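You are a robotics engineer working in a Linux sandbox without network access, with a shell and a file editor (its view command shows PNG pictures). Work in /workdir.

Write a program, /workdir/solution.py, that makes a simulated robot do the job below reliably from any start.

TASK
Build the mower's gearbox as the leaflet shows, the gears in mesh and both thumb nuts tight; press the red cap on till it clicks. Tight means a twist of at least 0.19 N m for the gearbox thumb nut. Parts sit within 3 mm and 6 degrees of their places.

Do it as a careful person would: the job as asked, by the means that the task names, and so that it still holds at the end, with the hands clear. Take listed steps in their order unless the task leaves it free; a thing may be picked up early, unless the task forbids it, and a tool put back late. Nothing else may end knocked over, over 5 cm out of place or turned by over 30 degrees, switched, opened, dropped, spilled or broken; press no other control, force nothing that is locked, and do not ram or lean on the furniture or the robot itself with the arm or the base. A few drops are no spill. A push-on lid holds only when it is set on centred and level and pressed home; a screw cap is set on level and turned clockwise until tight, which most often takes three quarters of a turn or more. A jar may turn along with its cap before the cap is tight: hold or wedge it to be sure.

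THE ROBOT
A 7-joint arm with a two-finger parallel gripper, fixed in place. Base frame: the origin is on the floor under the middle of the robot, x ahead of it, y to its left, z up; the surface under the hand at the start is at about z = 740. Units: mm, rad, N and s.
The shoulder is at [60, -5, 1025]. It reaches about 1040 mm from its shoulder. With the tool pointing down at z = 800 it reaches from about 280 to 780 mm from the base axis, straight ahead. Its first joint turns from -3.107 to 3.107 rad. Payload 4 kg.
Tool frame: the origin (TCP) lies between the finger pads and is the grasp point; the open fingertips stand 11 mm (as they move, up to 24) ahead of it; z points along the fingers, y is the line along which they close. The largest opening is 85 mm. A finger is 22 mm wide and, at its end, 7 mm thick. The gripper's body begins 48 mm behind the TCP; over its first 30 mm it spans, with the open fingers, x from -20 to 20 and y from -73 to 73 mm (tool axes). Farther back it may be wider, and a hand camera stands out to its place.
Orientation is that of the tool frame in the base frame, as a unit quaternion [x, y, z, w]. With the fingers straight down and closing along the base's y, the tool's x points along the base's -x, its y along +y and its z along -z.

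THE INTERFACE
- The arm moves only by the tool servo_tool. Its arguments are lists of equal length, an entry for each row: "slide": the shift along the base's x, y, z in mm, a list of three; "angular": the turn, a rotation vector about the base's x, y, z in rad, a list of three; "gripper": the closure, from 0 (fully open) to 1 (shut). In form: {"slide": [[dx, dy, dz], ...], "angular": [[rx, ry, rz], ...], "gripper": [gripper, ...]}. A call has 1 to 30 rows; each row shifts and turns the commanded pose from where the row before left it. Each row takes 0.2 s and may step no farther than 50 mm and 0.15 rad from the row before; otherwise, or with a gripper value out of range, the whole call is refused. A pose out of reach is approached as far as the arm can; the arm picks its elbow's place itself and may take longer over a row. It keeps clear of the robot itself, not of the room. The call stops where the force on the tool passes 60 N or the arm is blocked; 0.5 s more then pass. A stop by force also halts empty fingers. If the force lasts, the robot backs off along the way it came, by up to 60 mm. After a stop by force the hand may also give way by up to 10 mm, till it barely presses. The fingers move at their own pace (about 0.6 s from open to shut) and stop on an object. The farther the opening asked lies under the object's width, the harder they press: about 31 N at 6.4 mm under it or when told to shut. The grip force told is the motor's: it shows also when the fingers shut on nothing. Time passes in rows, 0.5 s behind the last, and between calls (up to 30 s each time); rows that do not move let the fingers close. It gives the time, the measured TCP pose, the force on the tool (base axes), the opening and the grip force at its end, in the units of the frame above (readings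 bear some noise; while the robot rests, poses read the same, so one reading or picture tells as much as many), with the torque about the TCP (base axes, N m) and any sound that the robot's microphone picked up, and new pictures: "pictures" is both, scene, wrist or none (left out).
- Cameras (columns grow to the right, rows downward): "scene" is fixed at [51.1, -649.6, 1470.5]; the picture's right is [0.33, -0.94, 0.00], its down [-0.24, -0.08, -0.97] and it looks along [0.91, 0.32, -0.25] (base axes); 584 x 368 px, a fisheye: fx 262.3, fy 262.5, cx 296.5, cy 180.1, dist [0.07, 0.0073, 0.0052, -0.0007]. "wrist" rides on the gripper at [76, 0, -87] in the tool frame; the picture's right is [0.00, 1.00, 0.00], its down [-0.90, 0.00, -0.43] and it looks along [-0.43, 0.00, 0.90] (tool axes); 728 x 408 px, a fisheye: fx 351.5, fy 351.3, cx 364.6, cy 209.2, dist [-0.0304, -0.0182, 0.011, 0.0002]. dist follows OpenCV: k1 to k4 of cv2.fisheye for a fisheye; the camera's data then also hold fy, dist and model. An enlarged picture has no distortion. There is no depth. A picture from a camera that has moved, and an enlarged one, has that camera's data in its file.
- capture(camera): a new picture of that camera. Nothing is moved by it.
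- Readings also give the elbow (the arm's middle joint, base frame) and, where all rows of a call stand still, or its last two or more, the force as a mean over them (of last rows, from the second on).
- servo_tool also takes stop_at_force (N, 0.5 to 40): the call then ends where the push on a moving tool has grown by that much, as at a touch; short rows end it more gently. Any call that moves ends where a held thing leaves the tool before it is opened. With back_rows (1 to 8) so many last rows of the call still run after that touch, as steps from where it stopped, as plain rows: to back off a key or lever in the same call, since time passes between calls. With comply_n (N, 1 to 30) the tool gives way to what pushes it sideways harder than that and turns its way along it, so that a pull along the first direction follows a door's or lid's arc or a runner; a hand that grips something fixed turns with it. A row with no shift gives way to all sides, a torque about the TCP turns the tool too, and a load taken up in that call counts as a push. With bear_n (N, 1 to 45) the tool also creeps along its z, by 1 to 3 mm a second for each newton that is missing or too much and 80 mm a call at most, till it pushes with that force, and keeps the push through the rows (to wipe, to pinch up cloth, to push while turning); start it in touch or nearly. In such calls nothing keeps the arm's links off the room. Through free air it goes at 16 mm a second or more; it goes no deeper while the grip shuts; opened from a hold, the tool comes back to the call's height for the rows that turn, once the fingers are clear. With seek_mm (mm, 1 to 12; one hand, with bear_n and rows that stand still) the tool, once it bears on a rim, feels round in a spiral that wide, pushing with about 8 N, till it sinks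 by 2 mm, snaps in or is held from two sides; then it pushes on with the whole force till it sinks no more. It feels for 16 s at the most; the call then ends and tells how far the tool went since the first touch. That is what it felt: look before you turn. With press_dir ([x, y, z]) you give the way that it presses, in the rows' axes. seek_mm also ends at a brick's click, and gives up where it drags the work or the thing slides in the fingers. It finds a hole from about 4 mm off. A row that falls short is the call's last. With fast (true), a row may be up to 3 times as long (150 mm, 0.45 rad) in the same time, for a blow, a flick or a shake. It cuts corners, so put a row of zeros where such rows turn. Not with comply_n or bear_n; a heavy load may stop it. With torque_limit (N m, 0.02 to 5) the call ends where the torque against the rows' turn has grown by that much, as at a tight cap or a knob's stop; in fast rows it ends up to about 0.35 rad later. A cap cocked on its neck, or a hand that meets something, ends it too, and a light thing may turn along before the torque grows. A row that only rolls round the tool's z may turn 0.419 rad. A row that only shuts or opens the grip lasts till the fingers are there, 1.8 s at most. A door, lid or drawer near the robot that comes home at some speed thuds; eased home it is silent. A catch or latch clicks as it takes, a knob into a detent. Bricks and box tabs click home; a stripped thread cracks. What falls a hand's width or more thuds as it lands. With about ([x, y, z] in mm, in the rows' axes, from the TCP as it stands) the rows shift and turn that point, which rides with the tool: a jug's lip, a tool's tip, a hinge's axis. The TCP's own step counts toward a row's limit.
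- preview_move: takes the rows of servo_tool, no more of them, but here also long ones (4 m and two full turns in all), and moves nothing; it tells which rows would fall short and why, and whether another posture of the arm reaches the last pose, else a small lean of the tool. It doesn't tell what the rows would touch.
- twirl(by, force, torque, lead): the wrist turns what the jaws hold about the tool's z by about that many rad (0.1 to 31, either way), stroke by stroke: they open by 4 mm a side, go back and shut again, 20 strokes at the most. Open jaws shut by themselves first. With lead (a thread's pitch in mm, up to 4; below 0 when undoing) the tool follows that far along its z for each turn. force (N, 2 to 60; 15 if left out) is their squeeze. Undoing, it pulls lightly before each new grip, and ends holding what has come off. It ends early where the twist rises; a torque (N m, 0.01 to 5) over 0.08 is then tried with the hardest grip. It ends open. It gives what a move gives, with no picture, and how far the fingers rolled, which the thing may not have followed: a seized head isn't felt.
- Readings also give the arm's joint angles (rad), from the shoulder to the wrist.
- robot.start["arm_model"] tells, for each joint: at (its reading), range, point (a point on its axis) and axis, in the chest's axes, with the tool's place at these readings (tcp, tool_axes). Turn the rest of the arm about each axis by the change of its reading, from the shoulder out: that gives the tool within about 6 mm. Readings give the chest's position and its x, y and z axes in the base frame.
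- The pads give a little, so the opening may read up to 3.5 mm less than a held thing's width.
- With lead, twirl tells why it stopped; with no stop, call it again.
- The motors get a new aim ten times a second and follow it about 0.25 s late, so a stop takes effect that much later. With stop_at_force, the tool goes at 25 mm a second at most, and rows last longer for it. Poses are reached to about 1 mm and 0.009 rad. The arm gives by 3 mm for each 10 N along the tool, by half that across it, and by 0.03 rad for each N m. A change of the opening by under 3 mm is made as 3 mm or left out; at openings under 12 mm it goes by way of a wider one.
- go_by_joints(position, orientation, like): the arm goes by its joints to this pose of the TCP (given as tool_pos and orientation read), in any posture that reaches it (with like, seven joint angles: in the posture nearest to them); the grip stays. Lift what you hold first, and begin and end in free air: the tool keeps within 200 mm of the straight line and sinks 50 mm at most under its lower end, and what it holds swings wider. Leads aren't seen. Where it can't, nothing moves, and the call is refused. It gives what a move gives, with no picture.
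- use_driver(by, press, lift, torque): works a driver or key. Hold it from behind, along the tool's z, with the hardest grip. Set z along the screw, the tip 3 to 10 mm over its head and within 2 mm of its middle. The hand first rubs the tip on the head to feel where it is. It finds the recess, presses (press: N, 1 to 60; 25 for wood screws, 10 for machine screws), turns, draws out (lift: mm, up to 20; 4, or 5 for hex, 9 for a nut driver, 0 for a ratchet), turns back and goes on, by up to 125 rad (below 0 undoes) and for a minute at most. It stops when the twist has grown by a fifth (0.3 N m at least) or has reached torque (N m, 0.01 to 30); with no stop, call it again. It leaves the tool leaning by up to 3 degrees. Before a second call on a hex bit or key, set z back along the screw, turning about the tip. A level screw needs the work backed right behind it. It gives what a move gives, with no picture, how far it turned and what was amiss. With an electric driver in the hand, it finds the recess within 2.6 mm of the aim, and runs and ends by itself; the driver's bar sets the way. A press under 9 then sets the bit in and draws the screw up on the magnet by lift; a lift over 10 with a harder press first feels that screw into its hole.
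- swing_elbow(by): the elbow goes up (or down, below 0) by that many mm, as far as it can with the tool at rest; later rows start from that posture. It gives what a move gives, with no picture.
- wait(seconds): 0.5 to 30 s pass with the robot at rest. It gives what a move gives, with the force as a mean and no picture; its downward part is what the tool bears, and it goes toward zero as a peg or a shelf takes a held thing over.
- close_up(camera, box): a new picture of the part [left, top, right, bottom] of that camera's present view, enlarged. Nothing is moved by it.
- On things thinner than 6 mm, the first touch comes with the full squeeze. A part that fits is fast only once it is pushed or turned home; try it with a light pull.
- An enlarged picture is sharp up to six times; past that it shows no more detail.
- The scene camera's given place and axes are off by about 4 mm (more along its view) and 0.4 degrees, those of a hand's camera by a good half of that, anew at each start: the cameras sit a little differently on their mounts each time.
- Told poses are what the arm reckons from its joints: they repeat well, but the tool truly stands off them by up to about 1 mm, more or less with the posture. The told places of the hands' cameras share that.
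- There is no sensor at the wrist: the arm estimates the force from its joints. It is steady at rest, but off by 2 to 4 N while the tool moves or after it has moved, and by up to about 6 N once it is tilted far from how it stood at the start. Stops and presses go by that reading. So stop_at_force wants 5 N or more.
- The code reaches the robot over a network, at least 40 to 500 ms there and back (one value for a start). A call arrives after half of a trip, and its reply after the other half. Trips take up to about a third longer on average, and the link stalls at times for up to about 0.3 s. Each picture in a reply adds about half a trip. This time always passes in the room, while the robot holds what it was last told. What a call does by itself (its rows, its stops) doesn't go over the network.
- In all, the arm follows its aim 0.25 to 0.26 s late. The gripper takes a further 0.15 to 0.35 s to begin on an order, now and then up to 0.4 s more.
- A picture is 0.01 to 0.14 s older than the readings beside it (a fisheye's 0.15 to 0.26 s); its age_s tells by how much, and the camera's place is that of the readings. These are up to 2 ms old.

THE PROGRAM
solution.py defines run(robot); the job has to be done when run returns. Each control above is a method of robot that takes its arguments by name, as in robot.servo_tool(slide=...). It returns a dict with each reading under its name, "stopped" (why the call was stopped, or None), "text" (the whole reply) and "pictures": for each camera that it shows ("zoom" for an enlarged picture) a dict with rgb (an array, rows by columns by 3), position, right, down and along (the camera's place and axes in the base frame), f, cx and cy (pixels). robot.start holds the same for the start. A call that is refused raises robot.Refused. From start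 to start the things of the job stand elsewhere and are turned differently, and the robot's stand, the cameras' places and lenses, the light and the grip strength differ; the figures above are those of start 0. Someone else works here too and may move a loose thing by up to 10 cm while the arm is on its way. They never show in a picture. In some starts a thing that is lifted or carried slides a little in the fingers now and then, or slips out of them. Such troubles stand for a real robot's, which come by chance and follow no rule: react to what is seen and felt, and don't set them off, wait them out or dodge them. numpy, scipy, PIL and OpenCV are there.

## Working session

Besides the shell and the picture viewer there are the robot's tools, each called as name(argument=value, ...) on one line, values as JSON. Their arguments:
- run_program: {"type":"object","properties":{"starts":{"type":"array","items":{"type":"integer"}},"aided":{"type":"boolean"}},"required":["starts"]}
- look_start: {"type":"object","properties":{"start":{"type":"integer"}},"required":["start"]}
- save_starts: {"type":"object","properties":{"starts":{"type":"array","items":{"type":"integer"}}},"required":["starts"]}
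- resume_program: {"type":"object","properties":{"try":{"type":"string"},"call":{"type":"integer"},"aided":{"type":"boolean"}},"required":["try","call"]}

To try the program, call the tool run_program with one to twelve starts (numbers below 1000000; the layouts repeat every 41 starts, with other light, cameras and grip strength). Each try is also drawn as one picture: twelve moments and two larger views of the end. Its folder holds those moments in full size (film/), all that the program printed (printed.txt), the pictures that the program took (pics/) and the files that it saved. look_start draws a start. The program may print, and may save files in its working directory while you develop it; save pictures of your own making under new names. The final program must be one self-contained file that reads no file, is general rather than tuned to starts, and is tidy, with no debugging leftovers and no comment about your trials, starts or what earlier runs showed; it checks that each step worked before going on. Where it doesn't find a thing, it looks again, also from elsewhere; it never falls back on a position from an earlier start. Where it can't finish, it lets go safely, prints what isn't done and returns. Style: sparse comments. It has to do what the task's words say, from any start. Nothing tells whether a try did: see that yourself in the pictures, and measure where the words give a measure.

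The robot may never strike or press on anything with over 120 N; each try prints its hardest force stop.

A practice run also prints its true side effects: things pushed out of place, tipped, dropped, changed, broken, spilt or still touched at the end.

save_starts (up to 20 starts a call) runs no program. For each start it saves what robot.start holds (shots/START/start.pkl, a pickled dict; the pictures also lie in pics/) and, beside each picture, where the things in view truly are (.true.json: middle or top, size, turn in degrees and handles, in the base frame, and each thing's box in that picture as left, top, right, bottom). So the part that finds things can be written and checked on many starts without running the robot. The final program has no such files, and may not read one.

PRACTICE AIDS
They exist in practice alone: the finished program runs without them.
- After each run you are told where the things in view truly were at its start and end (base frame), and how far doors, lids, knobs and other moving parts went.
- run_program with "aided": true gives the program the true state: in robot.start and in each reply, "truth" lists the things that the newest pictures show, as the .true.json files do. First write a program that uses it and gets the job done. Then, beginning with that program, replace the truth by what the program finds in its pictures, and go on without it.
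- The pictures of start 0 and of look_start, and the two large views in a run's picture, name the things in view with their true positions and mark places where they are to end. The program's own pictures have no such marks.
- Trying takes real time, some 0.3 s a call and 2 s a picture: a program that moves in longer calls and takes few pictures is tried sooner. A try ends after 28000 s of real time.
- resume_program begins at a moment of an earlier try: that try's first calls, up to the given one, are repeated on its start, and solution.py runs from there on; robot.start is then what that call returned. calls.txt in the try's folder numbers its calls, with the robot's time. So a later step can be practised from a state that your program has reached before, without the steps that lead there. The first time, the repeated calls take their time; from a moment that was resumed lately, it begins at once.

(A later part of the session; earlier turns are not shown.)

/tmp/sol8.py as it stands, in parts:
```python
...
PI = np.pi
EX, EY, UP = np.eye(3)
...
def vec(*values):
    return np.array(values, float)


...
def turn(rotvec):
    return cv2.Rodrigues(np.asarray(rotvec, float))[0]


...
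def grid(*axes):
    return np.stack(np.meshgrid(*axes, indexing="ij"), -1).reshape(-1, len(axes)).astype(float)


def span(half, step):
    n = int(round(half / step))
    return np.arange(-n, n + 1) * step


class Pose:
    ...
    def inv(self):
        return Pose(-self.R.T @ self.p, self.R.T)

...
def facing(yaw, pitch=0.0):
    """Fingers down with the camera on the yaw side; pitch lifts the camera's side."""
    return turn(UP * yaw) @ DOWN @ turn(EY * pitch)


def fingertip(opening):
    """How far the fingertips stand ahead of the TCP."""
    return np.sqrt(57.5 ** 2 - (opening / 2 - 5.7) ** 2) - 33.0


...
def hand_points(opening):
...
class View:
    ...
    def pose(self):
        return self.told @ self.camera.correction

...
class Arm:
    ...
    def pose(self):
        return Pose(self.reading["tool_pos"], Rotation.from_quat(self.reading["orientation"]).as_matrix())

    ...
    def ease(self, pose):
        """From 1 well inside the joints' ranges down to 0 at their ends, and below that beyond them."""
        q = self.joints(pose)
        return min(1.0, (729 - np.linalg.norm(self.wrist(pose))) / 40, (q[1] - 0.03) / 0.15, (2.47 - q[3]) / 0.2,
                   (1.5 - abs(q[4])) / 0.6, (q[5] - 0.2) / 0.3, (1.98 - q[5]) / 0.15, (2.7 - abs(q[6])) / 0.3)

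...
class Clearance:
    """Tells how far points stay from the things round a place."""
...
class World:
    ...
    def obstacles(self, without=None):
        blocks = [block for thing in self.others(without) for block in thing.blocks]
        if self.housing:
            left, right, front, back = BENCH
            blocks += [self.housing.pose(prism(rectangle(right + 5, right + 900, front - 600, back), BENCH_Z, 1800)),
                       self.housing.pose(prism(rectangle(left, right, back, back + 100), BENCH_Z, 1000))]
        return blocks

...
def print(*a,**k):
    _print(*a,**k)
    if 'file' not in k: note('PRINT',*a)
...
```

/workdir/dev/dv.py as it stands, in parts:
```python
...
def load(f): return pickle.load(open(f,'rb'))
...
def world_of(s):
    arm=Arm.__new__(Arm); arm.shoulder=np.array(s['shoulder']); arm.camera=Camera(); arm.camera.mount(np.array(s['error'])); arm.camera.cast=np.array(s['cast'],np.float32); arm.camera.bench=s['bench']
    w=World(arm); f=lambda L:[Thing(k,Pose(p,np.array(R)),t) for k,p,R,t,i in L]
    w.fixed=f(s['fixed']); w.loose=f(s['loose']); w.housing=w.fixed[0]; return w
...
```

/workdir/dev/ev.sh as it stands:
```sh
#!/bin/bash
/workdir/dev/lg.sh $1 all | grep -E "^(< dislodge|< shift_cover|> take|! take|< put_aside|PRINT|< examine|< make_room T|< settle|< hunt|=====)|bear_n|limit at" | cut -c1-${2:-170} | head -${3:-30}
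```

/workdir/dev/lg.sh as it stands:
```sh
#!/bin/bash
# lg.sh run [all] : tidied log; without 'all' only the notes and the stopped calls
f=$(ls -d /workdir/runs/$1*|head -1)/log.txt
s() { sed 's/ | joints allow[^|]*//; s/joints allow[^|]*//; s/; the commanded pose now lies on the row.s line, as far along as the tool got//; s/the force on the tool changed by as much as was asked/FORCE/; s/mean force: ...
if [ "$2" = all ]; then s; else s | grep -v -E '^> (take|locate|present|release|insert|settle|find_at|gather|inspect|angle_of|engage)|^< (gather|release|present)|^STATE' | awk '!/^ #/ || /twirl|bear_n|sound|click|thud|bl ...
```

```bash
cd /workdir && dev/ev.sh 031_start22 150 400 | awk '/===== 2 /,/===== 4 /' | grep -v "^< hunt" | cut -c1-150 | head -90
```

```text
===== 2 dowel pin t 409.9
< put_aside False <dowel pin [ 55.3 -62.4 762. ] tilt 0 trust 0.56> true [ 55.2 -62.8 762. ] tilt 0 z [748.0, 776.0] yaw 151 15s
< shift_cover False 0s
 #187 t466 13 rows [ -7.8 -29. 0. ] [0. 0. 0.] g1.00 {'bear_n': 6, 'press_dir': [0, 0, -1]} -> [ 83.4 -102.1 765.9] F [0.8, 5.4, 6.5] w 0.0 33.6 
< examine None <dowel pin [ 54.3 -71. 754. ] tilt 0 trust 0.29> true [ 55.2 -62.8 762. ] tilt 0 z [748.0, 776.0] yaw 151 20s
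< dislodge True <dowel pin [ 54.3 -71. 754. ] tilt 0 trust 0.29> true [ 55.2 -62.8 762. ] tilt 0 z [748.0, 776.0] yaw 151 42s
> take <dowel pin [473.2 28.1 754. ] tilt 0 trust 0.76> <plan 0.73 lean -5 x 0 holdcost 0.33 open 24>
< settle True 2s
===== 3 dowel pin t 550.9
< put_aside False <dowel pin [ 50.5 -59.9 754. ] tilt 0 trust 0.34> true [ 55.2 -62.8 762. ] tilt 0 z [748.0, 776.0] yaw 151 17s
< shift_cover False 0s
< dislodge False <dowel pin [ 50.5 -59.9 754. ] tilt 0 trust 0.34> true [ 55.2 -62.8 762. ] tilt 0 z [748.0, 776.0] yaw 151 0s
< examine None <dowel pin [ 54.7 -62.2 762. ] tilt 0 trust 0.64> true [ 55.2 -62.8 762. ] tilt 0 z [748.0, 776.0] yaw 151 20s
< put_aside False <dowel pin [ 54.9 -62.6 762. ] tilt 0 trust 0.56> true [ 55.2 -62.8 762. ] tilt 0 z [748.0, 776.0] yaw 151 20s
< shift_cover False 0s
 #289 t719 13 rows [ -7.8 -29. 0. ] [0. 0. 0.] g1.00 {'bear_n': 6, 'press_dir': [0, 0, -1]} -> [ 84.9 -103.2 765.8] F [0.4, 3.1, 4.9] w 0.0 30.4 
< examine None <dowel pin [ 58.7 -63.5 764.4] tilt 163 trust 0.34> true [ 54.5 -60.7 762. ] tilt 0 z [748.0, 776.0] yaw 149 20s
< dislodge True <dowel pin [ 58.7 -63.5 764.4] tilt 163 trust 0.34> true [ 54.5 -60.7 762. ] tilt 0 z [748.0, 776.0] yaw 149 46s
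< put_aside False <dowel pin [ 58.1 -63.7 764.4] tilt 163 trust 0.26> true [ 54.5 -60.7 762. ] tilt 0 z [748.0, 776.0] yaw 149 8s
< shift_cover False 0s
 #312 t788 12 rows [ -7.4 -27.6 0. ] [0. 0. 0.] g1.00 {'bear_n': 6, 'press_dir': [0, 0, -1]} -> [ 82.1 -102.9 766.9] F [1.3, 0.3, -0.6] w 0.0 34.1 
< examine None <dowel pin [ 58.4 -72.4 761.5] tilt 33 trust 0.27> true [ 54.5 -60.7 762. ] tilt 0 z [748.0, 776.0] yaw 149 18s
< dislodge True <dowel pin [ 58.4 -72.4 761.5] tilt 33 trust 0.27> true [ 54.5 -60.7 762. ] tilt 0 z [748.0, 776.0] yaw 149 34s
< put_aside False <dowel pin [ 55.2 -69.2 761.5] tilt 33 trust 0.24> true [ 54.5 -60.7 762. ] tilt 0 z [748.0, 776.0] yaw 149 6s
< shift_cover False 0s
 #382 t938 15 rows [ -0. -35. 0.] [0. 0. 0.] g1.00 {'bear_n': 6, 'press_dir': [0, 0, -1]} -> [ 88.9 -103.6 766.1] F [0.1, 3.1, 7.3] w 0.0 33.3 
< examine None <dowel pin [ 68.3 -67.5 762.5] tilt 145 trust 0.33> true [ 54.5 -60.7 762. ] tilt 0 z [748.0, 776.0] yaw 149 16s
< dislodge True <dowel pin [ 68.3 -67.5 762.5] tilt 145 trust 0.33> true [ 54.5 -60.7 762. ] tilt 0 z [748.0, 776.0] yaw 149 32s
< examine None <plain shaft [344.1 -71.7 788. ] tilt 0 trust 0.55> true [344.4 -72.3 788. ] tilt 0 z [748.0, 828.0] yaw 11 16s
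< examine None <dowel pin [ 53.8 -61. 762. ] tilt 0 trust 0.64> true [ 54.5 -60.7 762. ] tilt 0 z [748.0, 776.0] yaw 149 18s
< put_aside False <dowel pin [ 54.4 -61.1 762. ] tilt 0 trust 0.47> true [ 54.5 -60.7 762. ] tilt 0 z [748.0, 776.0] yaw 149 18s
< shift_cover False 0s
< dislodge False <dowel pin [ 54.4 -61.1 762. ] tilt 0 trust 0.47> true [ 54.5 -60.7 762. ] tilt 0 z [748.0, 776.0] yaw 149 0s
< examine None <dowel pin [ 53.9 -61.1 762. ] tilt 0 trust 0.54> true [ 54.5 -60.7 762. ] tilt 0 z [748.0, 776.0] yaw 149 9s
< put_aside False <dowel pin [ 53.9 -61.1 762. ] tilt 0 trust 0.54> true [ 54.5 -60.7 762. ] tilt 0 z [748.0, 776.0] yaw 149 16s
< shift_cover False 0s
< dislodge False <dowel pin [ 53.9 -61.1 762. ] tilt 0 trust 0.54> true [ 54.5 -60.7 762. ] tilt 0 z [748.0, 776.0] yaw 149 0s
< examine None <dowel pin [ 54. -61. 762.] tilt 0 trust 0.57> true [ 54.5 -60.7 762. ] tilt 0 z [748.0, 776.0] yaw 149 9s
< put_aside False <dowel pin [ 54. -61. 762.] tilt 0 trust 0.57> true [ 54.5 -60.7 762. ] tilt 0 z [748.0, 776.0] yaw 149 18s
< shift_cover False 0s
< dislodge False <dowel pin [ 54. -61. 762.] tilt 0 trust 0.57> true [ 54.5 -60.7 762. ] tilt 0 z [748.0, 776.0] yaw 149 0s
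< examine None <dowel pin [ 54. -60.9 762. ] tilt 0 trust 0.50> true [ 54.5 -60.7 762. ] tilt 0 z [748.0, 776.0] yaw 149 8s
< put_aside False <dowel pin [ 54. -60.9 762. ] tilt 0 trust 0.50> true [ 54.5 -60.7 762. ] tilt 0 z [748.0, 776.0] yaw 149 18s
< shift_cover False 0s
< dislodge False <dowel pin [ 54. -60.9 762. ] tilt 0 trust 0.50> true [ 54.5 -60.7 762. ] tilt 0 z [748.0, 776.0] yaw 149 0s
PRINT Trouble: there is no way to take the dowel pin.
< examine None <dowel pin [ 53.9 -61.1 762. ] tilt 0 trust 0.57> true [ 54.5 -60.7 762. ] tilt 0 z [748.0, 776.0] yaw 149 8s
< put_aside False <dowel pin [ 53.9 -61.1 762. ] tilt 0 trust 0.57> true [ 54.5 -60.7 762. ] tilt 0 z [748.0, 776.0] yaw 149 20s
< shift_cover False 0s
< dislodge False <dowel pin [ 53.9 -61.1 762. ] tilt 0 trust 0.57> true [ 54.5 -60.7 762. ] tilt 0 z [748.0, 776.0] yaw 149 0s
< examine None <dowel pin [ 54.1 -61.1 762. ] tilt 0 trust 0.55> true [ 54.5 -60.7 762. ] tilt 0 z [748.0, 776.0] yaw 149 10s
< put_aside False <dowel pin [ 54.1 -61.1 762. ] tilt 0 trust 0.55> true [ 54.5 -60.7 762. ] tilt 0 z [748.0, 776.0] yaw 149 24s
< shift_cover False 0s
< dislodge False <dowel pin [ 54.1 -61.1 762. ] tilt 0 trust 0.55> true [ 54.5 -60.7 762. ] tilt 0 z [748.0, 776.0] yaw 149 0s
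< examine None <dowel pin [ 54. -61.1 762. ] tilt 0 trust 0.57> true [ 54.5 -60.7 762. ] tilt 0 z [748.0, 776.0] yaw 149 9s
< put_aside False <dowel pin [ 54. -61.1 762. ] tilt 0 trust 0.57> true [ 54.5 -60.7 762. ] tilt 0 z [748.0, 776.0] yaw 149 19s
< shift_cover False 0s
< dislodge False <dowel pin [ 54. -61.1 762. ] tilt 0 trust 0.57> true [ 54.5 -60.7 762. ] tilt 0 z [748.0, 776.0] yaw 149 0s
< examine None <dowel pin [ 54.4 -63.8 766.5] tilt 178 trust 0.64> true [ 54.5 -60.7 762. ] tilt 0 z [748.0, 776.0] yaw 149 10s
< put_aside False <dowel pin [ 54.4 -63.8 766.5] tilt 178 trust 0.64> true [ 54.5 -60.7 762. ] tilt 0 z [748.0, 776.0] yaw 149 23s
< shift_cover False 0s
 #517 t1404 13 rows [ -7.8 -29. 0. ] [0. 0. 0.] g1.00 {'bear_n': 6, 'press_dir': [0, 0, -1]} -> [ 76.7 -101.7 765.9] F [-1.5, 5.5, 7.1] w 0.0 34.3 
< examine None <dowel pin [ 58.3 -67. 763.3] tilt 155 trust 0.31> true [ 54.5 -60.7 762. ] tilt 0 z [748.0, 776.0] yaw 149 11s
< dislodge True <dowel pin [ 58.3 -67. 763.3] tilt 155 trust 0.31> true [ 54.5 -60.7 762. ] tilt 0 z [748.0, 776.0] yaw 149 24s
< examine None <dowel pin [ 54. -61.3 762. ] tilt 0 trust 0.59> true [ 54.5 -60.7 762. ] tilt 0 z [748.0, 776.0] yaw 149 10s
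< put_aside False <dowel pin [ 54.4 -61.5 762. ] tilt 0 trust 0.62> true [ 54.5 -60.7 762. ] tilt 0 z [748.0, 776.0] yaw 149 15s
< shift_cover False 0s
< dislodge False <dowel pin [ 54.4 -61.5 762. ] tilt 0 trust 0.62> true [ 54.5 -60.7 762. ] tilt 0 z [748.0, 776.0] yaw 149 0s
< examine None <dowel pin [ 53.8 -61.6 761.9] tilt 178 trust 0.61> true [ 54.5 -60.7 762. ] tilt 0 z [748.0, 776.0] yaw 149 10s
< put_aside False <dowel pin [ 53.8 -61.6 761.9] tilt 178 trust 0.61> true [ 54.5 -60.7 762. ] tilt 0 z [748.0, 776.0] yaw 149 20s
< shift_cover False 0s
< dislodge False <dowel pin [ 53.8 -61.6 761.9] tilt 178 trust 0.61> true [ 54.5 -60.7 762. ] tilt 0 z [748.0, 776.0] yaw 149 0s
< examine None <dowel pin [ 54. -61.5 761.9] tilt 178 trust 0.62> true [ 54.5 -60.7 762. ] tilt 0 z [748.0, 776.0] yaw 149 14s
< put_aside False <dowel pin [ 54.2 -61.3 761.9] tilt 178 trust 0.52> true [ 54.5 -60.7 762. ] tilt 0 z [748.0, 776.0] yaw 149 18s
< shift_cover False 0s
< dislodge False <dowel pin [ 54.2 -61.3 761.9] tilt 178 trust 0.52> true [ 54.5 -60.7 762. ] tilt 0 z [748.0, 776.0] yaw 149 0s
< examine None <dowel pin [ 54. -61.5 761.9] tilt 178 trust 0.59> true [ 54.5 -60.7 762. ] tilt 0 z [748.0, 776.0] yaw 149 14s
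< put_aside False <dowel pin [ 54.3 -61.7 761.9] tilt 178 trust 0.53> true [ 54.5 -60.7 762. ] tilt 0 z [748.0, 776.0] yaw 149 17s
< shift_cover False 0s
< dislodge False <dowel pin [ 54.3 -61.7 761.9] tilt 178 trust 0.53> true [ 54.5 -60.7 762. ] tilt 0 z [748.0, 776.0] yaw 149 0s
PRINT Trouble: there is no way to take the dowel pin.
< examine None <dowel pin [ 54. -61.3 761.9] tilt 178 trust 0.59> true [ 54.5 -60.7 762. ] tilt 0 z [748.0, 776.0] yaw 149 9s
< put_aside False <dowel pin [ 54.4 -61.6 761.9] tilt 178 trust 0.55> true [ 54.5 -60.7 762. ] tilt 0 z [748.0, 776.0] yaw 149 18s
< shift_cover False 0s
< dislodge False <dowel pin [ 54.4 -61.6 761.9] tilt 178 trust 0.55> true [ 54.5 -60.7 762. ] tilt 0 z [748.0, 776.0] yaw 149 0s
< examine None <dowel pin [ 53.7 -60.8 761.4] tilt 179 trust 0.60> true [ 54.5 -60.7 762. ] tilt 0 z [748.0, 776.0] yaw 149 13s
< put_aside False <dowel pin [ 54.2 -61.4 761.4] tilt 179 trust 0.59> true [ 54.5 -60.7 762. ] tilt 0 z [748.0, 776.0] yaw 149 19s
< shift_cover False 0s
< dislodge False <dowel pin [ 54.2 -61.4 761.4] tilt 179 trust 0.59> true [ 54.5 -60.7 762. ] tilt 0 z [748.0, 776.0] yaw 149 0s
< examine None <dowel pin [ 54.1 -60.8 761.4] tilt 179 trust 0.53> true [ 54.5 -60.7 762. ] tilt 0 z [748.0, 776.0] yaw 149 15s
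```

```bash
cd /workdir && cat dev/src/25_hand.py && sed -n 1,75p dev/src/22_fixtures.py && sed -n 1,50p dev/src/55_motion.py && cat dev/dv.py | head -50
```

```text
# ---------------------------------------------------------------- the hand

DOWN = np.diag([1.0, -1.0, -1.0])
LENS = vec(76, 0, -87)
SIGHT = unit(vec(-0.43, 0, 0.903))
FREE_SIGHT = 0.25  # a line of sight that passes well clear of the fingers, in rad from the tool's z
FULL_OPENING = 85.0


def facing(yaw, pitch=0.0):
    """Fingers down with the camera on the yaw side; pitch lifts the camera's side."""
    return turn(UP * yaw) @ DOWN @ turn(EY * pitch)


def fingertip(opening):
    """How far the fingertips stand ahead of the TCP."""
    return np.sqrt(57.5 ** 2 - (opening / 2 - 5.7) ** 2) - 33.0


def finger_plates(opening):
    """One half of the gripper as (half width in x, outline in y and z)."""
    y, z = opening / 2, fingertip(opening)
    swing = 0.7 - np.arcsin((y - 5.7) / 57.5)
    ky, kz, _ = vec(30.6, -83.5, 0) + turn(UP * swing) @ vec(31.5, -3.7, 0)
    return [(8.0, [(y + 7, z - 6.5), (y + 13, z - 8), (y + 14.5, z - 40), (y + 7, z - 40)]),
            (11.0, [(y, z), (y + 7, z), (y + 7, z - 38), (y, z - 38)]),
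            (13.5, [(y + 2, z - 40), (y + 14, z - 39), (y + 29, z - 46), (y + 31.5, z - 51), (ky + 6, kz + 1),
                    (ky + 3, kz - 6), (25, -85)]),
            (19.5, [(y + 2, z - 41), (y + 12, z - 40), (y + 14, z - 46), (20, -80), (7, -80)]),
            (20.0, [(0, -49), (18, -49), (43, -75), (43, -92), (0, -92)])]


def box_skin(x0, x1, y0, y1, z0, z1, step):
    limits = np.array([(x0, x1), (y0, y1), (z0, z1)], float)
    P = grid(*[np.linspace(a, b, int((b - a) / step) + 2) for a, b in limits])
    return P[(P[:, :, None] == limits).any((1, 2))]


BODY = np.vstack([box_skin(-60, -33, -19, 19, -125, -75, 8), box_skin(57, 105, -19, 19, -120, -76, 8),
                  box_skin(30, 89, -53, 53, -168, -135, 10), ring(UP * -87, 30, 7)[0]]
                 + [ring(UP * z, 43 if z > -200 else 52, 8)[0] for z in (-90, -110, -140, -180, *range(-210, -380, -30))])


@lru_cache(maxsize=None)
def hand_points(opening):
    half = []
    for width, outline in finger_plates(opening):
        corners = np.array([(0, y, z) for y, z in outline + outline[:1]], float)
        edge = np.vstack([corners, polyline(corners, 4.0)[0]])
        half += [edge + EX * x for x in np.linspace(-width, width, int(width / 3) + 2)]
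    half = np.vstack(half)
    return np.vstack([half, half * (1, -1, 1), BODY])


@lru_cache(maxsize=None)
def hand_widths(opening):
    table = np.zeros((260, 170), np.float32)
    for width, outline in finger_plates(opening):
        cv2.fillPoly(table, [np.round((np.array(outline) + (0, 100)) * 2).astype(np.int32)], width + 1)
    return cv2.dilate(table, np.ones((5, 5), np.uint8), anchor=(4, 2))


def hand_hides(points, opening):
    """Which points, given in the tool's axes, the gripper hides from its camera."""
    ray = points - LENS
    run = np.maximum(-ray[:, :1], 1e-3)
    xs = np.linspace(-20, 20, 21)
    share = (LENS[0] - xs) / run
    rows = np.clip((LENS[2] + ray[:, 2:] * share + 100) * 2, 0, 259).astype(int)
    cols = np.minimum(np.abs(ray[:, 1:2]) * share * 2, 169).astype(int)
    return ((hand_widths(round(opening))[rows, cols] > np.abs(xs)) & (share < 1)).any(1)

class Fixture(Solid):
    """A larger thing: convex blocks, edge lines, round edges (x, y, z, radius) and coloured lines."""
    slack = 0.0
    teeth = ()

    def __init__(self, blocks, lines, rounds=(), stripes=()):
        self.blocks, self.lines, self.rounds, self.stripes = blocks, lines, rounds, stripes
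        low, high = np.vstack(blocks).min(0), np.vstack(blocks).max(0)
        self.centre, self.size = (low + high) / 2, np.linalg.norm(high - low)
        self.relief = HeightMap(blocks, low - 3, high + 3, 1.0, -1e3)
        self.core = cv2.erode(self.relief.z, np.ones((3, 3), np.uint8))
        self.bottom = low[2]

    def holds(self, q):
        return (q[..., 2] < self.relief.at(q, self.core) - 0.6) & (q[..., 2] > self.bottom)

    @lru_cache(maxsize=None)
    def all_edges(self, step):
        return join([polyline(line, step) for line in self.lines]
                    + [ring(vec(x, y, z), radius, step / 2) for x, y, z, radius in self.rounds])

    def edges(self, eye, step):
        P, T = self.all_edges(max(round(step), 1))
        show = ~self.hides(P, eye)
        return P[show], T[show]

    def skin(self, eye, step):
        pieces = [(polyline(line, step)[0], COLOURS.index(colour)) for colour, line in self.stripes]
        P, colour = join([(P, np.full(len(P), colour)) for P, colour in pieces])
        show = ~self.hides(P, eye)
        return P[show], colour[show]


AXLES = (0.0, 60.0, 120.0, 180.0)
STUDS = (-47.0, 247.0)
DOWELS = ((40.0, -60.9), (195.0, 60.9))
STUD_Z = 840.0


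def housing_model():
    outer, inner = rounded_box(-39, 239, -56.1, 56.1, 32), rounded_box(-33.9, 233.9, -50.95, 50.95, 27)
    plate = rounded_box(-72, 272, -74, 74, 6)
    walls = [prism(np.vstack([outer[[k - 1, k]], inner[[k - 1, k]]]), PLATE_Z, RIM_Z) for k in range(len(outer))]
    blocks = [prism(plate, BENCH_Z, PLATE_Z), prism(outer, PLATE_Z, FLOOR_Z)]
    blocks += [prism(rectangle(u - 1.5, u + 1.5, -59.3, -55), PLATE_Z, 820) for u in (80, 114, 148, 182)]
    blocks += [prism(circle(*at, 9.7), PLATE_Z, RIM_Z) for at in DOWELS]
    blocks += [prism(circle(u, 0, r), PLATE_Z, z) for u in STUDS for r, z in ((12, RIM_Z), (4, STUD_Z))]
    blocks += [prism(circle(u, v, 8), PLATE_Z, PLATE_Z + 7) for u in (-58, 258) for v in (-60, 60)]
    rounds = [(u, 0, FLOOR_Z, r) for u, r in zip(AXLES, (11.45, 7.4, 7.4, 11.45))]
    rounds += [(*at, RIM_Z, r) for at in DOWELS for r in (4.03, 9.7)] + [(u, 0, RIM_Z, 12) for u in STUDS]
    return Fixture(walls + blocks, [loop(outer, RIM_Z), loop(inner, RIM_Z), loop(plate, PLATE_Z - 0.5)], rounds,
                   [("steel", loop((outer + inner) / 2, RIM_Z)), ("steel", loop(rectangle(-15, 215, -25, 25), FLOOR_Z))])


def cover_model():
    outline = np.array([(-60, 0), (-58.5, 6), (-30, 45.8), (-22.5, 52), (-13, 55.5), (195, 71), (200, 69.5), (230, 46),
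                        (258.3, 6.3), (260, 0), (258.3, -6.3), (230, -46), (222.7, -51.7), (213, -55.5), (39.5, -71),
                        (-15, -55), (-22.7, -51.8), (-30, -45.8), (-58.5, -6)])
    handle = rectangle(84, 96, -35, 35)
    rounds = [(u, 0, 5, 6.45) for u in AXLES] + [(u, 0, 5, 4.56) for u in STUDS] + [(*at, 5, 4.2) for at in DOWELS]
    return Fixture([prism(outline, 0, 5), prism(handle, 5, 24)], [loop(outline, 5), loop(rectangle(85, 95, -34, 34), 24)], rounds,
                   [("green", loop((outline - (100, 0)) * (0.86, 0.7) + (100, 0), 5))])


RACK = ((0, 0), (42, 0))
RACK_TOP, RACK_DEPTH = 24.0, 16.0


def rack_model():
    outline = rectangle(-16, 188, -68, 24)
    rounds = [(x, 0, RACK_TOP, 6.3) for x in (0, 42, 98, 158)] + [(x, -48, RACK_TOP, 4.1) for x in (20, 70)]
    return Fixture([prism(outline, 0, RACK_TOP)], [loop(outline, RACK_TOP)], rounds,
                   [("wood", loop(rectangle(-8, 180, -60, 16), RACK_TOP))])


SIDES = vec(0, 0.8, -0.8, 1.6, -1.6, 2.3, -2.3)
SAFE_Z = 1060.0


class Clearance:
    """Tells how far points stay from the things round a place."""
    MARGINS = (1.0, 2.0, 4.0, 7.0, 11.0)

    def __init__(self, blocks, centre, half=330):
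        self.map = HeightMap(blocks, centre - half, centre + half, 1.0, BENCH_Z)
        self.levels = [np.round(10 * self.map.grown(margin) + 9).astype(np.int16) for margin in self.MARGINS]

    def __call__(self, points):
        kept = 0.0
        for margin, heights in zip(self.MARGINS, self.levels):
            if (self.map.at(points, heights) > 10 * points[:, 2]).any():
                break
            kept = margin
        return kept

    def blocks_sight(self, eye, target):
        """1 if the target is hidden from the eye, 0.5 if the line of sight grazes something, else 0."""
        ray = target + np.linspace(0.04, 1, 50)[:, None] * (eye - target)
        grazes = (self.map.at(ray, self.levels[-1]) > 10 * ray[:, 2]) & (ray[:, 2] > target[2] + 25)
        return max((self.map.at(ray) > ray[:, 2]).any(), 0.5 * grazes.any())


class Pilot:
    """Moves the hand over the things on the bench."""

    def __init__(self, arm, obstacles):
        self.arm, self.obstacles = arm, obstacles

    def rise(self, pose, height):
        heights = np.linspace(pose.p[2], height, int(max(height - pose.p[2], 0) / 30) + 2)[1:]
        return [self.arm.within_reach(pose.moved(UP * max(z - pose.p[2], 0))) for z in heights]

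    def untwist(self):
        """Brings the arm back to its elbow-up posture; tells whether the hand had to leave its place for that."""
        arm = self.arm
        if abs(arm.reading["joint angles"][2]) > 0.25:
            arm.call("swing_elbow", by=150)
        if np.abs(arm.joints(arm.pose) - arm.reading["joint angles"]).max() < 0.9:
            return False
        arm.follow([(pose, FAST) for pose in self.rise(arm.pose, SAFE_Z)])
        roll = arm.joints(arm.pose)[6]
        pose = arm.within_reach(arm.pose @ Pose.flat(0, 0, 0, np.clip(roll, -2.4, 2.4) - roll))
        with suppress(arm.robot.Refused):
            arm.call("go_by_joints", position=pose.p.tolist(), orientation=Rotation.from_matrix(pose.R).as_quat().tolist(),
import glob,pickle,sys,time
for _f in sorted(glob.glob('/workdir/dev/src/*.py')): exec(compile(open(_f).read(),_f,'exec'))
np.set_printoptions(precision=2,suppress=True,linewidth=170)
def load(f): return pickle.load(open(f,'rb'))
def draw(view,P,col=(0,255,0),im=None,r=1):
    if im is None: im=np.ascontiguousarray((255*(view.rgb[:,:,::-1]/255)**0.8).astype(np.uint8))
    for u in view.project(P):
        if np.abs(u).max()<5000: cv2.circle(im,(int(u[0]*16),int(u[1]*16)),int(r*16),col,-1,cv2.LINE_AA,4)
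    return im
def montage(ims,n,sz,out='/workdir/dev/a.png'):
    ims=[cv2.resize(i,(sz,int(sz*i.shape[0]/i.shape[1])),interpolation=cv2.INTER_AREA) for i in ims]
    while len(ims)%n: ims.append(ims[0]*0)
    cv2.imwrite(out,np.vstack([np.hstack(ims[i:i+n]) for i in range(0,len(ims),n)]))

def oldview(f,cam):
    d=load(f); return View(d['pic'],cam,Pose(d['pos'],Rotation.from_quat(d['quat']).as_matrix()),d['w'])
def newview(f,cam):
    d=load(f+'.pkl'); p,R=d['told']
    v=View(dict(rgb=cv2.imread(f+'.png')[:,:,::-1],position=p,right=R[:,0],down=R[:,1],along=R[:,2],f=d['f'],cx=d['middle'][0],cy=d['middle'][1]),cam,Pose(*d['tool']),d['opening'])
    v.truth=d.get('truth'); return v
NAMES={'bronze bushing':'bushing','belt pulley':'pulley','gearbox thumb nut':'thumb nut','gearbox cover':'cover'}
class FakeArm:
    def __init__(s): s.camera=Camera()
def world_of(s):
    arm=Arm.__new__(Arm); arm.shoulder=np.array(s['shoulder']); arm.camera=Camera(); arm.camera.mount(np.array(s['error'])); arm.camera.cast=np.array(s['cast'],np.float32); arm.camera.bench=s['bench']
    w=World(arm); f=lambda L:[Thing(k,Pose(p,np.array(R)),t) for k,p,R,t,i in L]
    w.fixed=f(s['fixed']); w.loose=f(s['loose']); w.housing=w.fixed[0]; return w
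def views_of(run,w,ids):
    V=[]
    for i in ids: V.append(newview('%s/v%03d'%(run,i),w.arm.camera)); V[-1].name=i
    return V
def crop(v,c,half,im=None,size=240):
    u=v.project(c).astype(int); h=int(half*v.scale(c)); im=draw(v,c[:0].reshape(0,3)) if im is None else im
    im=cv2.copyMakeBorder(im,h+400,h+400,h+400,h+400,0); return cv2.resize(im[u[1]+400:u[1]+400+2*h,u[0]+400:u[0]+400+2*h],(size,size),interpolation=cv2.INTER_CUBIC)
def overlay(v,thing,others=(),col=(0,255,0),im=None,r=.6):
    P,T=visible_edges(thing.model,others)(v,thing.pose); return draw(v,thing.pose(P),col,im,r)
```

```bash
cd /workdir && dev/lg.sh 031_start22 all | awk '/===== 2 /,/===== 3 /' | sed -n 1,30p | cut -c1-170; dev/ev.sh 031_start22 150 900 | awk '/===== 3 /,/===== 4 /' | tail -14
```

```text
===== 2 dowel pin t 409.9
> fetch dowel pin <P [ 40. -60.9 815. ]> 0.75
> gather dowel pin 1
< gather [<dowel pin [473.2 27.9 754. ] tilt 0 trust 0.77> <dowel pin [ 54.6 -62.4 762. ] tilt 0 trust 0.62>] 0s
> inspect <dowel pin [ 54.6 -62.4 762. ] tilt 0 trust 0.62>
 #175 t415 16 rows [-133.8 64.8 18.8] [ 8.5 5.9 -90.4] g0.57 -> [ 40.1 -48.1 883.1] F [-0.1, 0.3, -0.4] w 36.8 0.1 
 #176 t416 swing_elbow {'by': 150} -> [ 40.5 -47.9 883.3] F [0.4, 1.6, -1.1] w 36.8 0.0 out of reach, approached as far as the arm can: row 1
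 #177 t418 3 rows [0. 0. 0.] [0. 0. 0.] g0.00 -> [ 40.5 -47.9 883.3] F [0.4, 1.6, -1.2] w 85.2 0.1 
 #178 t421 7 rows [ -0. -0.3 -34.8] [-0. 0.1 -0. ] g0.00 -> [ 40.7 -48.4 848.7] F [0.4, 0.4, 0.0] w 85.2 0.0 
 #179 look v044 [ 55. -62. 762.]
< inspect [v044] <dowel pin [ 55.3 -62.4 762. ] tilt 0 trust 0.56> true [ 55.2 -62.8 762. ] tilt 0 z [748.0, 776.0] yaw 151 7s
> put_aside <dowel pin [ 55.3 -62.4 762. ] tilt 0 trust 0.56> Site
< put_aside False <dowel pin [ 55.3 -62.4 762. ] tilt 0 trust 0.56> true [ 55.2 -62.8 762. ] tilt 0 z [748.0, 776.0] yaw 151 15s
> make_room [412.33 306.25 762. ] <dowel pin [ 55.3 -62.4 762. ] tilt 0 trust 0.56>
< make_room False <dowel pin [ 55.3 -62.4 762. ] tilt 0 trust 0.56> true [ 55.2 -62.8 762. ] tilt 0 z [748.0, 776.0] yaw 151 0s
> shift_cover [412.33 306.25 762. ]
< shift_cover False 0s
> dislodge <dowel pin [ 55.3 -62.4 762. ] tilt 0 trust 0.56>
 #180 t449 30 rows [ -0.7 -39.4 38.4] [ 27.7 -54.2 151.8] g0.00 -> [ 68.1 -76.1 887.6] F [0.8, 1.0, -2.5] w 85.2 0.1 
 #181 t450 3 rows [ 1.1 -3.6 2.7] [ 2.7 -10.3 14.4] g0.00 -> [ 71.2 -78.1 890.1] F [0.6, 1.2, -0.9] w 85.2 0.0 
 #182 t454 swing_elbow {'by': 150} -> [ 71. -78.4 889.5] F [0.0, -0.1, -1.3] w 85.2 0.1 out of reach, approached as far as the arm can: row 1
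 #183 t456 3 rows [0. 0. 0.] [0. 0. 0.] g1.00 -> [ 71.1 -78.3 889.5] F [-0.1, -0.1, -1.2] w 0.0 34.7 
 #184 t458 8 rows [ 0. -0.3 -69.7] [-0.2 -0. 0.2] g1.00 -> [ 71.1 -78.4 819.5] F [-1.3, 0.3, -3.1] w 0.0 34.3 
 #185 t460 5 rows [ 0.1 -0.2 -24.7] [ 0.2 0.2 -0.1] g1.00 {'stop_at_force': 8} -> [ 71.5 -77.7 795.4] F [0.7, 0.4, -1.3] w 0.0 35.0 
 #186 t463 10 rows [-0.7 -0.4 -9.6] [-0. -0.1 -0.1] g1.00 {'stop_at_force': 6} -> [ 71.6 -79.4 788.2] F [-0.8, -1.0, -1.3] w 0.0 32.8 | stopped in row 10: FORCE
 #187 t466 13 rows [ -7.8 -29. 0. ] [0. 0. 0.] g1.00 {'bear_n': 6, 'press_dir': [0, 0, -1]} -> [ 83.4 -102.1 765.9] F [0.8, 5.4, 6.5] w 0.0 33.6 
 #188 t469 9 rows [ 0. 0. 70.] [0. 0. 0.] g1.00 -> [ 85.1 -105. 832.3] F [-1.5, 0.2, -2.8] w 0.0 34.5 
> examine <dowel pin [ 65.8 -80.6 762. ] tilt 0 trust 0.56> dowel pin
 #189 t470 swing_elbow {'by': 150} -> [ 84.9 -105.2 832.1] F [-0.5, -0.1, -1.1] w 0.0 33.9 out of reach, approached as far as the arm can: row 1
 #190 t474 15 rows [20.8 20.5 70. ] [-39.2 -21.4 55.8] g1.00 -> [ 85.7 -74.8 902.5] F [0.6, 0.3, 0.1] w 0.0 34.3 
< examine None <dowel pin [-180.6 -0.3 743.4] tilt 90 trust 0.67> true [-180.9 -0.3 744. ] tilt 90 z [739.0, 749.0] yaw 130 7s
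> take <dowel pin [-180.8 -0.2 743.4] tilt 89 trust 0.68> <plan 0.90 lean 90 x 0 holdcost 0.54 open 24>
< put_aside True <dowel pin [-260. 40. 744.] tilt 90 trust 0.68> true [-259.3 41.5 775. ] tilt 91 z [771.0, 780.0] yaw 101 17s
< examine None <dowel pin [-260.8 40.5 743.8] tilt 90 trust 0.63> true [-259.3 40.1 744. ] tilt 90 z [739.0, 749.0] yaw 101 9s
> take <dowel pin [-260.4 41.1 743.7] tilt 90 trust 0.70> <plan 0.90 lean 90 x 0 holdcost 0.54 open 24>
< put_aside True <dowel pin [-180. 0. 744.] tilt 90 trust 0.70> true [-179.5 -0.3 775. ] tilt 90 z [770.0, 780.0] yaw 130 16s
< examine None <dowel pin [-180.8 1.1 743.2] tilt 89 trust 0.66> true [-180.2 0.4 744. ] tilt 90 z [739.0, 749.0] yaw 130 7s
> take <dowel pin [-180.8 1.2 743.2] tilt 89 trust 0.69> <plan 0.90 lean 90 x 0 holdcost 0.54 open 24>
< put_aside True <dowel pin [-260. 40. 744.] tilt 90 trust 0.69> true [-257.9 40.1 775. ] tilt 90 z [769.0, 780.0] yaw 101 17s
PRINT Trouble: there is no way to take the dowel pin.
< examine None <dowel pin [-260.9 40.9 744. ] tilt 90 trust 0.62> true [-260. 40.8 744. ] tilt 90 z [738.0, 749.0] yaw 100 9s
> take <dowel pin [-260.1 41.5 743.9] tilt 90 trust 0.69> <plan 3.56 lean 42 x -7 holdcost 1.59 open 24>
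< settle True 1s
===== 4 plain shaft t 3157.2
```

```bash
cd /workdir && dev/ev.sh 031_start22 150 900 | awk '/===== 3 /,/===== 4 /' | grep -v -E "shift_cover|put_aside False|dislodge False" | tail -42 | head -30 | cut -c1-140; grep -n -E "LYING|FLAT|FREE" dev/src/*.py | head -8; sed -n '/^class Thing/,/^def /p' dev/src/*.py | head -50
```

```text
< examine None <dowel pin [ 53.8 -61. 762.2] tilt 179 trust 0.55> true [ 54.5 -60.7 762. ] tilt 0 z [748.0, 776.0] yaw 149 15s
< examine None <dowel pin [ 54.1 -61.1 762.2] tilt 179 trust 0.62> true [ 54.5 -60.7 762. ] tilt 0 z [748.0, 776.0] yaw 149 12s
< examine None <dowel pin [ 54. -60.8 762.2] tilt 179 trust 0.55> true [ 54.5 -60.7 762. ] tilt 0 z [748.0, 776.0] yaw 149 13s
< examine None <dowel pin [ 53.8 -61.1 762.2] tilt 179 trust 0.61> true [ 54.5 -60.7 762. ] tilt 0 z [748.0, 776.0] yaw 149 14s
< examine None <dowel pin [ 53.7 -60.9 762.2] tilt 179 trust 0.61> true [ 54.5 -60.7 762. ] tilt 0 z [748.0, 776.0] yaw 149 14s
< examine None <dowel pin [ 53.9 -60.8 762.2] tilt 179 trust 0.60> true [ 54.5 -60.7 762. ] tilt 0 z [748.0, 776.0] yaw 149 15s
< examine None <dowel pin [ 54.3 -63.1 766.1] tilt 179 trust 0.63> true [ 54.5 -60.7 762. ] tilt 0 z [748.0, 776.0] yaw 149 15s
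 #783 t2446 13 rows [ -7.8 -29. 0. ] [0. 0. 0.] g1.00 {'bear_n': 6, 'press_dir': [0, 0, -1]} -> [ 78.7 -103.5 777. ] F [1.0, 1.4, -0.4] w 0.
< examine None <dowel pin [ 59.1 -72.4 761.2] tilt 35 trust 0.27> true [ 13.4 -105.9 744. ] tilt 90 z [739.0, 749.0] yaw 224 12s
< dislodge True <dowel pin [ 59.1 -72.4 761.2] tilt 35 trust 0.27> true [ 13.4 -105.9 744. ] tilt 90 z [739.0, 749.0] yaw 224 23s
PRINT Trouble: there is no way to take the dowel pin.
< hunt [] 0s
< hunt [] 0s
< examine None <dowel pin [ 13. -105.1 743.9] tilt 90 trust 0.55> true [ 13.4 -105.9 744. ] tilt 90 z [739.0, 749.0] yaw 224 9s
> take <dowel pin [ 13.1 -105.1 743.9] tilt 90 trust 0.50> <plan 3.41 lean 70 x -9 holdcost 1.73 open 13>
< put_aside True <dowel pin [-180. 0. 744.] tilt 90 trust 0.50> true [-182.3 -3.1 773. ] tilt 90 z [768.0, 778.0] yaw 131 19s
< examine None <dowel pin [-183.1 -2.3 743.3] tilt 90 trust 0.67> true [-183. -2.4 744. ] tilt 90 z [739.0, 749.0] yaw 131 8s
> take <dowel pin [-183.2 -2.2 743.3] tilt 90 trust 0.70> <plan 0.90 lean 90 x 0 holdcost 0.54 open 24>
< put_aside True <dowel pin [-260. 40. 744.] tilt 90 trust 0.70> true [-259.3 40.1 775. ] tilt 91 z [770.0, 780.0] yaw 101 17s
< examine None <dowel pin [-260.3 40.1 743.7] tilt 90 trust 0.62> true [-259.3 40.1 744. ] tilt 90 z [739.0, 749.0] yaw 100 9s
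> take <dowel pin [-260.2 40.4 743.6] tilt 90 trust 0.69> <plan 0.90 lean 90 x 0 holdcost 0.54 open 24>
< put_aside True <dowel pin [-180. 0. 744.] tilt 90 trust 0.69> true [-178.8 0.4 774. ] tilt 91 z [769.0, 779.0] yaw 130 17s
< examine None <dowel pin [-180.4 0.6 743.5] tilt 90 trust 0.64> true [-178.8 0.4 744. ] tilt 90 z [739.0, 749.0] yaw 129 9s
> take <dowel pin [-180.4 0.8 743.5] tilt 90 trust 0.68> <plan 0.90 lean 90 x 0 holdcost 0.54 open 24>
< put_aside True <dowel pin [-260. 40. 744.] tilt 90 trust 0.68> true [-260.8 40.1 774. ] tilt 90 z [769.0, 779.0] yaw 101 15s
< examine None <dowel pin [-260.3 40.9 743.6] tilt 90 trust 0.62> true [-260. 40.8 744. ] tilt 90 z [739.0, 749.0] yaw 101 8s
> take <dowel pin [-260.9 41.1 743.5] tilt 90 trust 0.68> <plan 0.90 lean 90 x 0 holdcost 0.54 open 24>
< put_aside True <dowel pin [-180. 0. 744.] tilt 90 trust 0.68> true [-179.5 -0.3 774. ] tilt 91 z [769.0, 779.0] yaw 129 16s
< examine None <dowel pin [-180.6 -0.3 743.4] tilt 90 trust 0.67> true [-180.9 -0.3 744. ] tilt 90 z [739.0, 749.0] yaw 130 7s
> take <dowel pin [-180.8 -0.2 743.4] tilt 89 trust 0.68> <plan 0.90 lean 90 x 0 holdcost 0.54 open 24>
dev/src/22_fixtures.py:95:FLAT = vec(8, 8, 0.02, 2e-4, 2e-4, 0.3)
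dev/src/22_fixtures.py:96:LYING = vec(6, 6, 0.5, 0.03, 0.03, 0.3)
dev/src/22_fixtures.py:97:FREE = vec(6, 6, 4, 0.2, 0.2, 0.3)
dev/src/22_fixtures.py:117:        return FLAT if abs(self.pose.axis[2]) > 0.99 else LYING
dev/src/25_hand.py:7:FREE_SIGHT = 0.25  # a line of sight that passes well clear of the fingers, in rad from the tool's z
dev/src/30_view.py:267:def search(views, model, poses, shifts, coarse, others=(), spread=FLAT, tries=3, ground=None):
dev/src/50_arm.py:142:        return Pose(target - R @ (LENS + turn(EY * -FREE_SIGHT)[:, 2] * distance), R)
dev/src/55_motion.py:108:                    pose = arm.viewpoint(target, distance * farther, yaw, FREE_SIGHT - slant + extra)
class Thing:
    def __init__(self, kind, pose, trust=1.0):
        self.kind, self.model, self.pose, self.trust = kind, MODELS[kind], pose, trust
        self.inspected = False
        self.examined_as, self.misses = set(), []

    @property
    def centre(self):
        return self.pose(self.model.centre)

    @property
    def tilt(self):
        return np.arccos(np.clip(self.pose.axis[2], -1, 1))

    @property
    def freedom(self):
        """How freely its pose may be fitted: a part that lies may rest on something."""
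        return FLAT if abs(self.pose.axis[2]) > 0.99 else LYING

    @property
    def blocks(self):
        return [self.pose(block) for block in self.model.blocks]

    def hides(self, points, eye):
        way, gap = unit(eye - points), self.centre - points
        near = np.linalg.norm(np.cross(gap, way), axis=1) < self.model.size / 2
        if near.any():
            near[near] = self.model.hides(self.pose.inv(points[near]), self.pose.inv(eye))
        return near

# ---------------------------------------------------------------- the hand

DOWN = np.diag([1.0, -1.0, -1.0])
LENS = vec(76, 0, -87)
SIGHT = unit(vec(-0.43, 0, 0.903))
FREE_SIGHT = 0.25  # a line of sight that passes well clear of the fingers, in rad from the tool's z
FULL_OPENING = 85.0


def facing(yaw, pitch=0.0):
```

```bash
cd /workdir && cat > dev/t9.py <<'EOF'
from dv import *
s=load('/workdir/runs/031_start22/state_02.pkl'); w=world_of(s); H=w.housing.pose
th=min(w.loose,key=lambda t:np.linalg.norm(H.inv(t.centre)-(55,-62,762)))
for uv in ((55.2,-62.8),(54.5,-60.7)):
    th.pose=H@Pose((*uv,748))
    cl=Clearance(w.obstacles(th),th.centre); top=th.pose(UP*28)
    res=[]
    t=time.time()
    for opening in (0,25,40,60):
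        P=hand_points(opening); tip=fingertip(opening)
        ys=(0,4,-4,6,-6) if opening==0 else [sg*(opening/2+d) for sg in (1,-1) for d in (1,3.5,6)]
        for yaw,pitch,roll in grid(np.arange(24)*PI/12,span(0.45,0.075),span(0.3,0.15)):
            R=facing(yaw,pitch)@turn(EX*roll); tilt=np.arccos(-R[2,2])
            if tilt>0.5: continue
            Q=P@R.T
            for x in (0,8,-8,10,-10):
                for y in ys:
                    p=top-R@vec(x,y,tip)+UP*3*np.tan(tilt)
                    m=cl(Q+p)
                    if m: res.append((round(tilt,2),m,opening,round(np.degrees(yaw-H.yaw)%360),round(pitch,2),round(roll,2),x,y,round(w.arm.ease(Pose(p,R)),2)))
    print(uv,len(res),time.time()-t)
    for op in (0,25,40,60):
        for m in (1,2):
            print(op,m,sorted(r for r in res if r[2]==op and r[1]>=m and r[-1]>0.08)[:2])
EOF
cd dev && python t9.py 2>&1 | sed 's/np.float64//g' | cut -c1-220
```

```text
(55.2, -62.8) 1653 17.328095197677612
0 1 [((0.33), 1.0, 0, 90, (0.3), (0.15), 10, -6, (0.27)), ((0.33), 1.0, 0, 270, (-0.3), (-0.15), -10, 6, (0.27))]
0 2 [((0.4), 2.0, 0, 90, (0.38), (0.15), 10, -6, (0.13)), ((0.4), 2.0, 0, 105, (0.38), (0.15), 10, -4, (0.59))]
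25 1 [((0.15), 1.0, 25, 15, (0.0), (0.15), -8, 13.5, (0.97)), ((0.15), 1.0, 25, 90, (0.15), (0.0), 8, 16.0, (0.72))]
25 2 [((0.21), 2.0, 25, 180, (0.15), (-0.15), 10, -13.5, 1.0), ((0.21), 2.0, 25, 360, (-0.15), (0.15), -10, 13.5, 1.0)]
40 1 [((0.15), 1.0, 40, 15, (0.0), (0.15), -8, 21.0, 1.0), ((0.15), 1.0, 40, 90, (0.15), (0.0), 8, 21.0, (0.71))]
40 2 [((0.15), 2.0, 40, 90, (0.15), (0.0), 10, 21.0, (0.69)), ((0.21), 2.0, 40, 90, (0.15), (0.15), 10, 21.0, (0.9))]
60 1 [((0.15), 1.0, 60, 15, (0.0), (0.15), -8, 31.0, 1.0), ((0.15), 1.0, 60, 45, (0.0), (0.15), 8, 31.0, 1.0)]
60 2 [((0.15), 2.0, 60, 90, (0.15), (0.0), 10, 31.0, (0.66)), ((0.21), 2.0, 60, 90, (0.15), (0.15), 10, 31.0, (0.86))]
(54.5, -60.7) 548 17.228812217712402
0 1 [((0.42), 1.0, 0, 90, (0.3), (0.3), 10, -6, (0.86)), ((0.42), 1.0, 0, 270, (-0.3), (-0.3), -10, 6, (0.86))]
0 2 []
25 1 [((0.15), 1.0, 25, 90, (0.15), (0.0), 10, 13.5, (0.72)), ((0.21), 1.0, 25, 180, (0.15), (-0.15), 8, -13.5, 1.0)]
25 2 [((0.21), 2.0, 25, 180, (0.15), (-0.15), 10, -13.5, 1.0), ((0.21), 2.0, 25, 360, (-0.15), (0.15), -10, 13.5, 1.0)]
40 1 [((0.15), 1.0, 40, 90, (0.15), (0.0), 10, 21.0, (0.7)), ((0.21), 1.0, 40, 165, (0.15), (-0.15), 10, -21.0, (0.88))]
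40 2 [((0.21), 2.0, 40, 180, (0.15), (-0.15), 10, -21.0, 1.0), ((0.21), 2.0, 40, 360, (-0.15), (0.15), -10, 21.0, 1.0)]
60 1 [((0.15), 1.0, 60, 90, (0.15), (0.0), 10, 31.0, (0.67)), ((0.21), 1.0, 60, 165, (0.15), (-0.15), 10, -31.0, (0.93))]
60 2 [((0.21), 2.0, 60, 180, (0.15), (-0.15), 10, -31.0, 1.0), ((0.21), 2.0, 60, 360, (-0.15), (0.15), -10, 31.0, 1.0)]
```

```bash
cd /workdir && cp -r dev/src dev/src_v3 && sed -n '/def bear_down/,/^    def [a-z_]*(self/p;/def shift/,/^    def [a-z_]*(self/p' dev/src/50_arm.py | head -30; sed -n '/def resting/,/^$/p' dev/src/20_shape.py; cat dev/t8.py; cat dev/ed.py
```

```text
    def shift(self, shift, step=SLOW, **options):
        return self.rows(self.stretch(shift, step=step), **options)

    def bear_down(self, force, **options):
    def bear_down(self, force, **options):
        return self.rows(self.stretch() * 8, bear_n=force, press_dir=[0, 0, -1], **options)

    def set_opening(self, opening):
    def resting(self, x, y, z, tilt=0.0, yaw=0.0):
        R = turn(UP * yaw) @ turn(EY * tilt)
        foot = R @ self.centre * (1, 1, 0)
        return Pose(vec(x, y, z - self.lowest(tilt)) - foot, R)

from dv import *
# parts lying against the plate's edge / the rack: is there a way to take them?
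s=load('/workdir/runs/020_start1/state_16.pkl'); w=world_of(s); w.loose=[t for t in w.loose if t.kind=='rack']
P=Porter(w,None); H=w.housing.pose; full=list(w.fixed); rng=np.random.default_rng(int(sys.argv[1]))
def source(thing):
    ends = [thing.pose] + [thing.pose @ Pose(UP * thing.model.centre[2] * 2, DOWN)] * (thing.kind in REVERSIBLE)
    return Site(w,thing,[pose for end in ends for pose in spins(end, 24, heading(end.R[2]) * (thing.freedom is LYING))],taking=True)
rack=list(w.loose)
for kind,tilt in list(ON_ITS_SIDE.items())+[('short spacer',0),('red cap',0),('red cap',180),('bushing',180),('double gear',180),('bronze gear',180),('pulley',180)]:
    k=[i for i,x in enumerate(SEATS) if x.kind==kind][-1]; w.fixed=full[:2+min(k,16)]; out=[]; t0=time.time(); m=MODELS[kind]
    for side,dyaw,z in ((-1,0,740),(1,0,740),(-1,.5,740),(-1,0,748)):
        u=rng.uniform(60,170); v=side*140; w.loose=list(rack); ground=w.ground(H((u,0,0)),300)
        if z==748 and m.radius>15: continue
        while 1:
            pose=m.resting(*H((u,v,0))[:2],z,np.radians(tilt),H.yaw+dyaw)
            Q=pose(np.vstack(m.blocks))
            if (Q[:,2]<ground.at(Q)-.6).any(): break
            v-=side*.5; last=pose
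        th=Thing(kind,last); w.loose.append(th); src=source(th)
        allw=[h for z in range(len(ZONES[kind])) for h in holds(kind,z)]+end_holds(kind)
        for tgs in P.resting_sites(th):
            pl=cheapest(plan_carry(allw,src,tg) for tg in tgs)
            if pl: break
        if pl: out.append('%s%.1f'%('E' if abs(pl.hold.pose.axis[1])>.9 else 'S',pl.cost))
        else:
            cl=Clearance(w.obstacles(th),th.centre); D=sorted(P.drags(th,cl),key=lambda d:d[0]); out.append('drag%s'%(H.R.T@D[0][2])[:2].round() if D else 'NONE')
    print(kind,tilt,out,'%.0fs'%(time.time()-t0),flush=True)
def sub(path, old, new):
    s=open(path).read()
    assert s.count(old)==1, (s.count(old), path, old[:70])
    open(path,'w').write(s.replace(old,new))
def between(path, a, b, new):
    s=open(path).read()
    assert s.count(a)==1, (s.count(a), a)
    i=s.index(a); j=s.index(b,i+1) if b else len(s)
    open(path,'w').write(s[:i]+new+s[j:])
```

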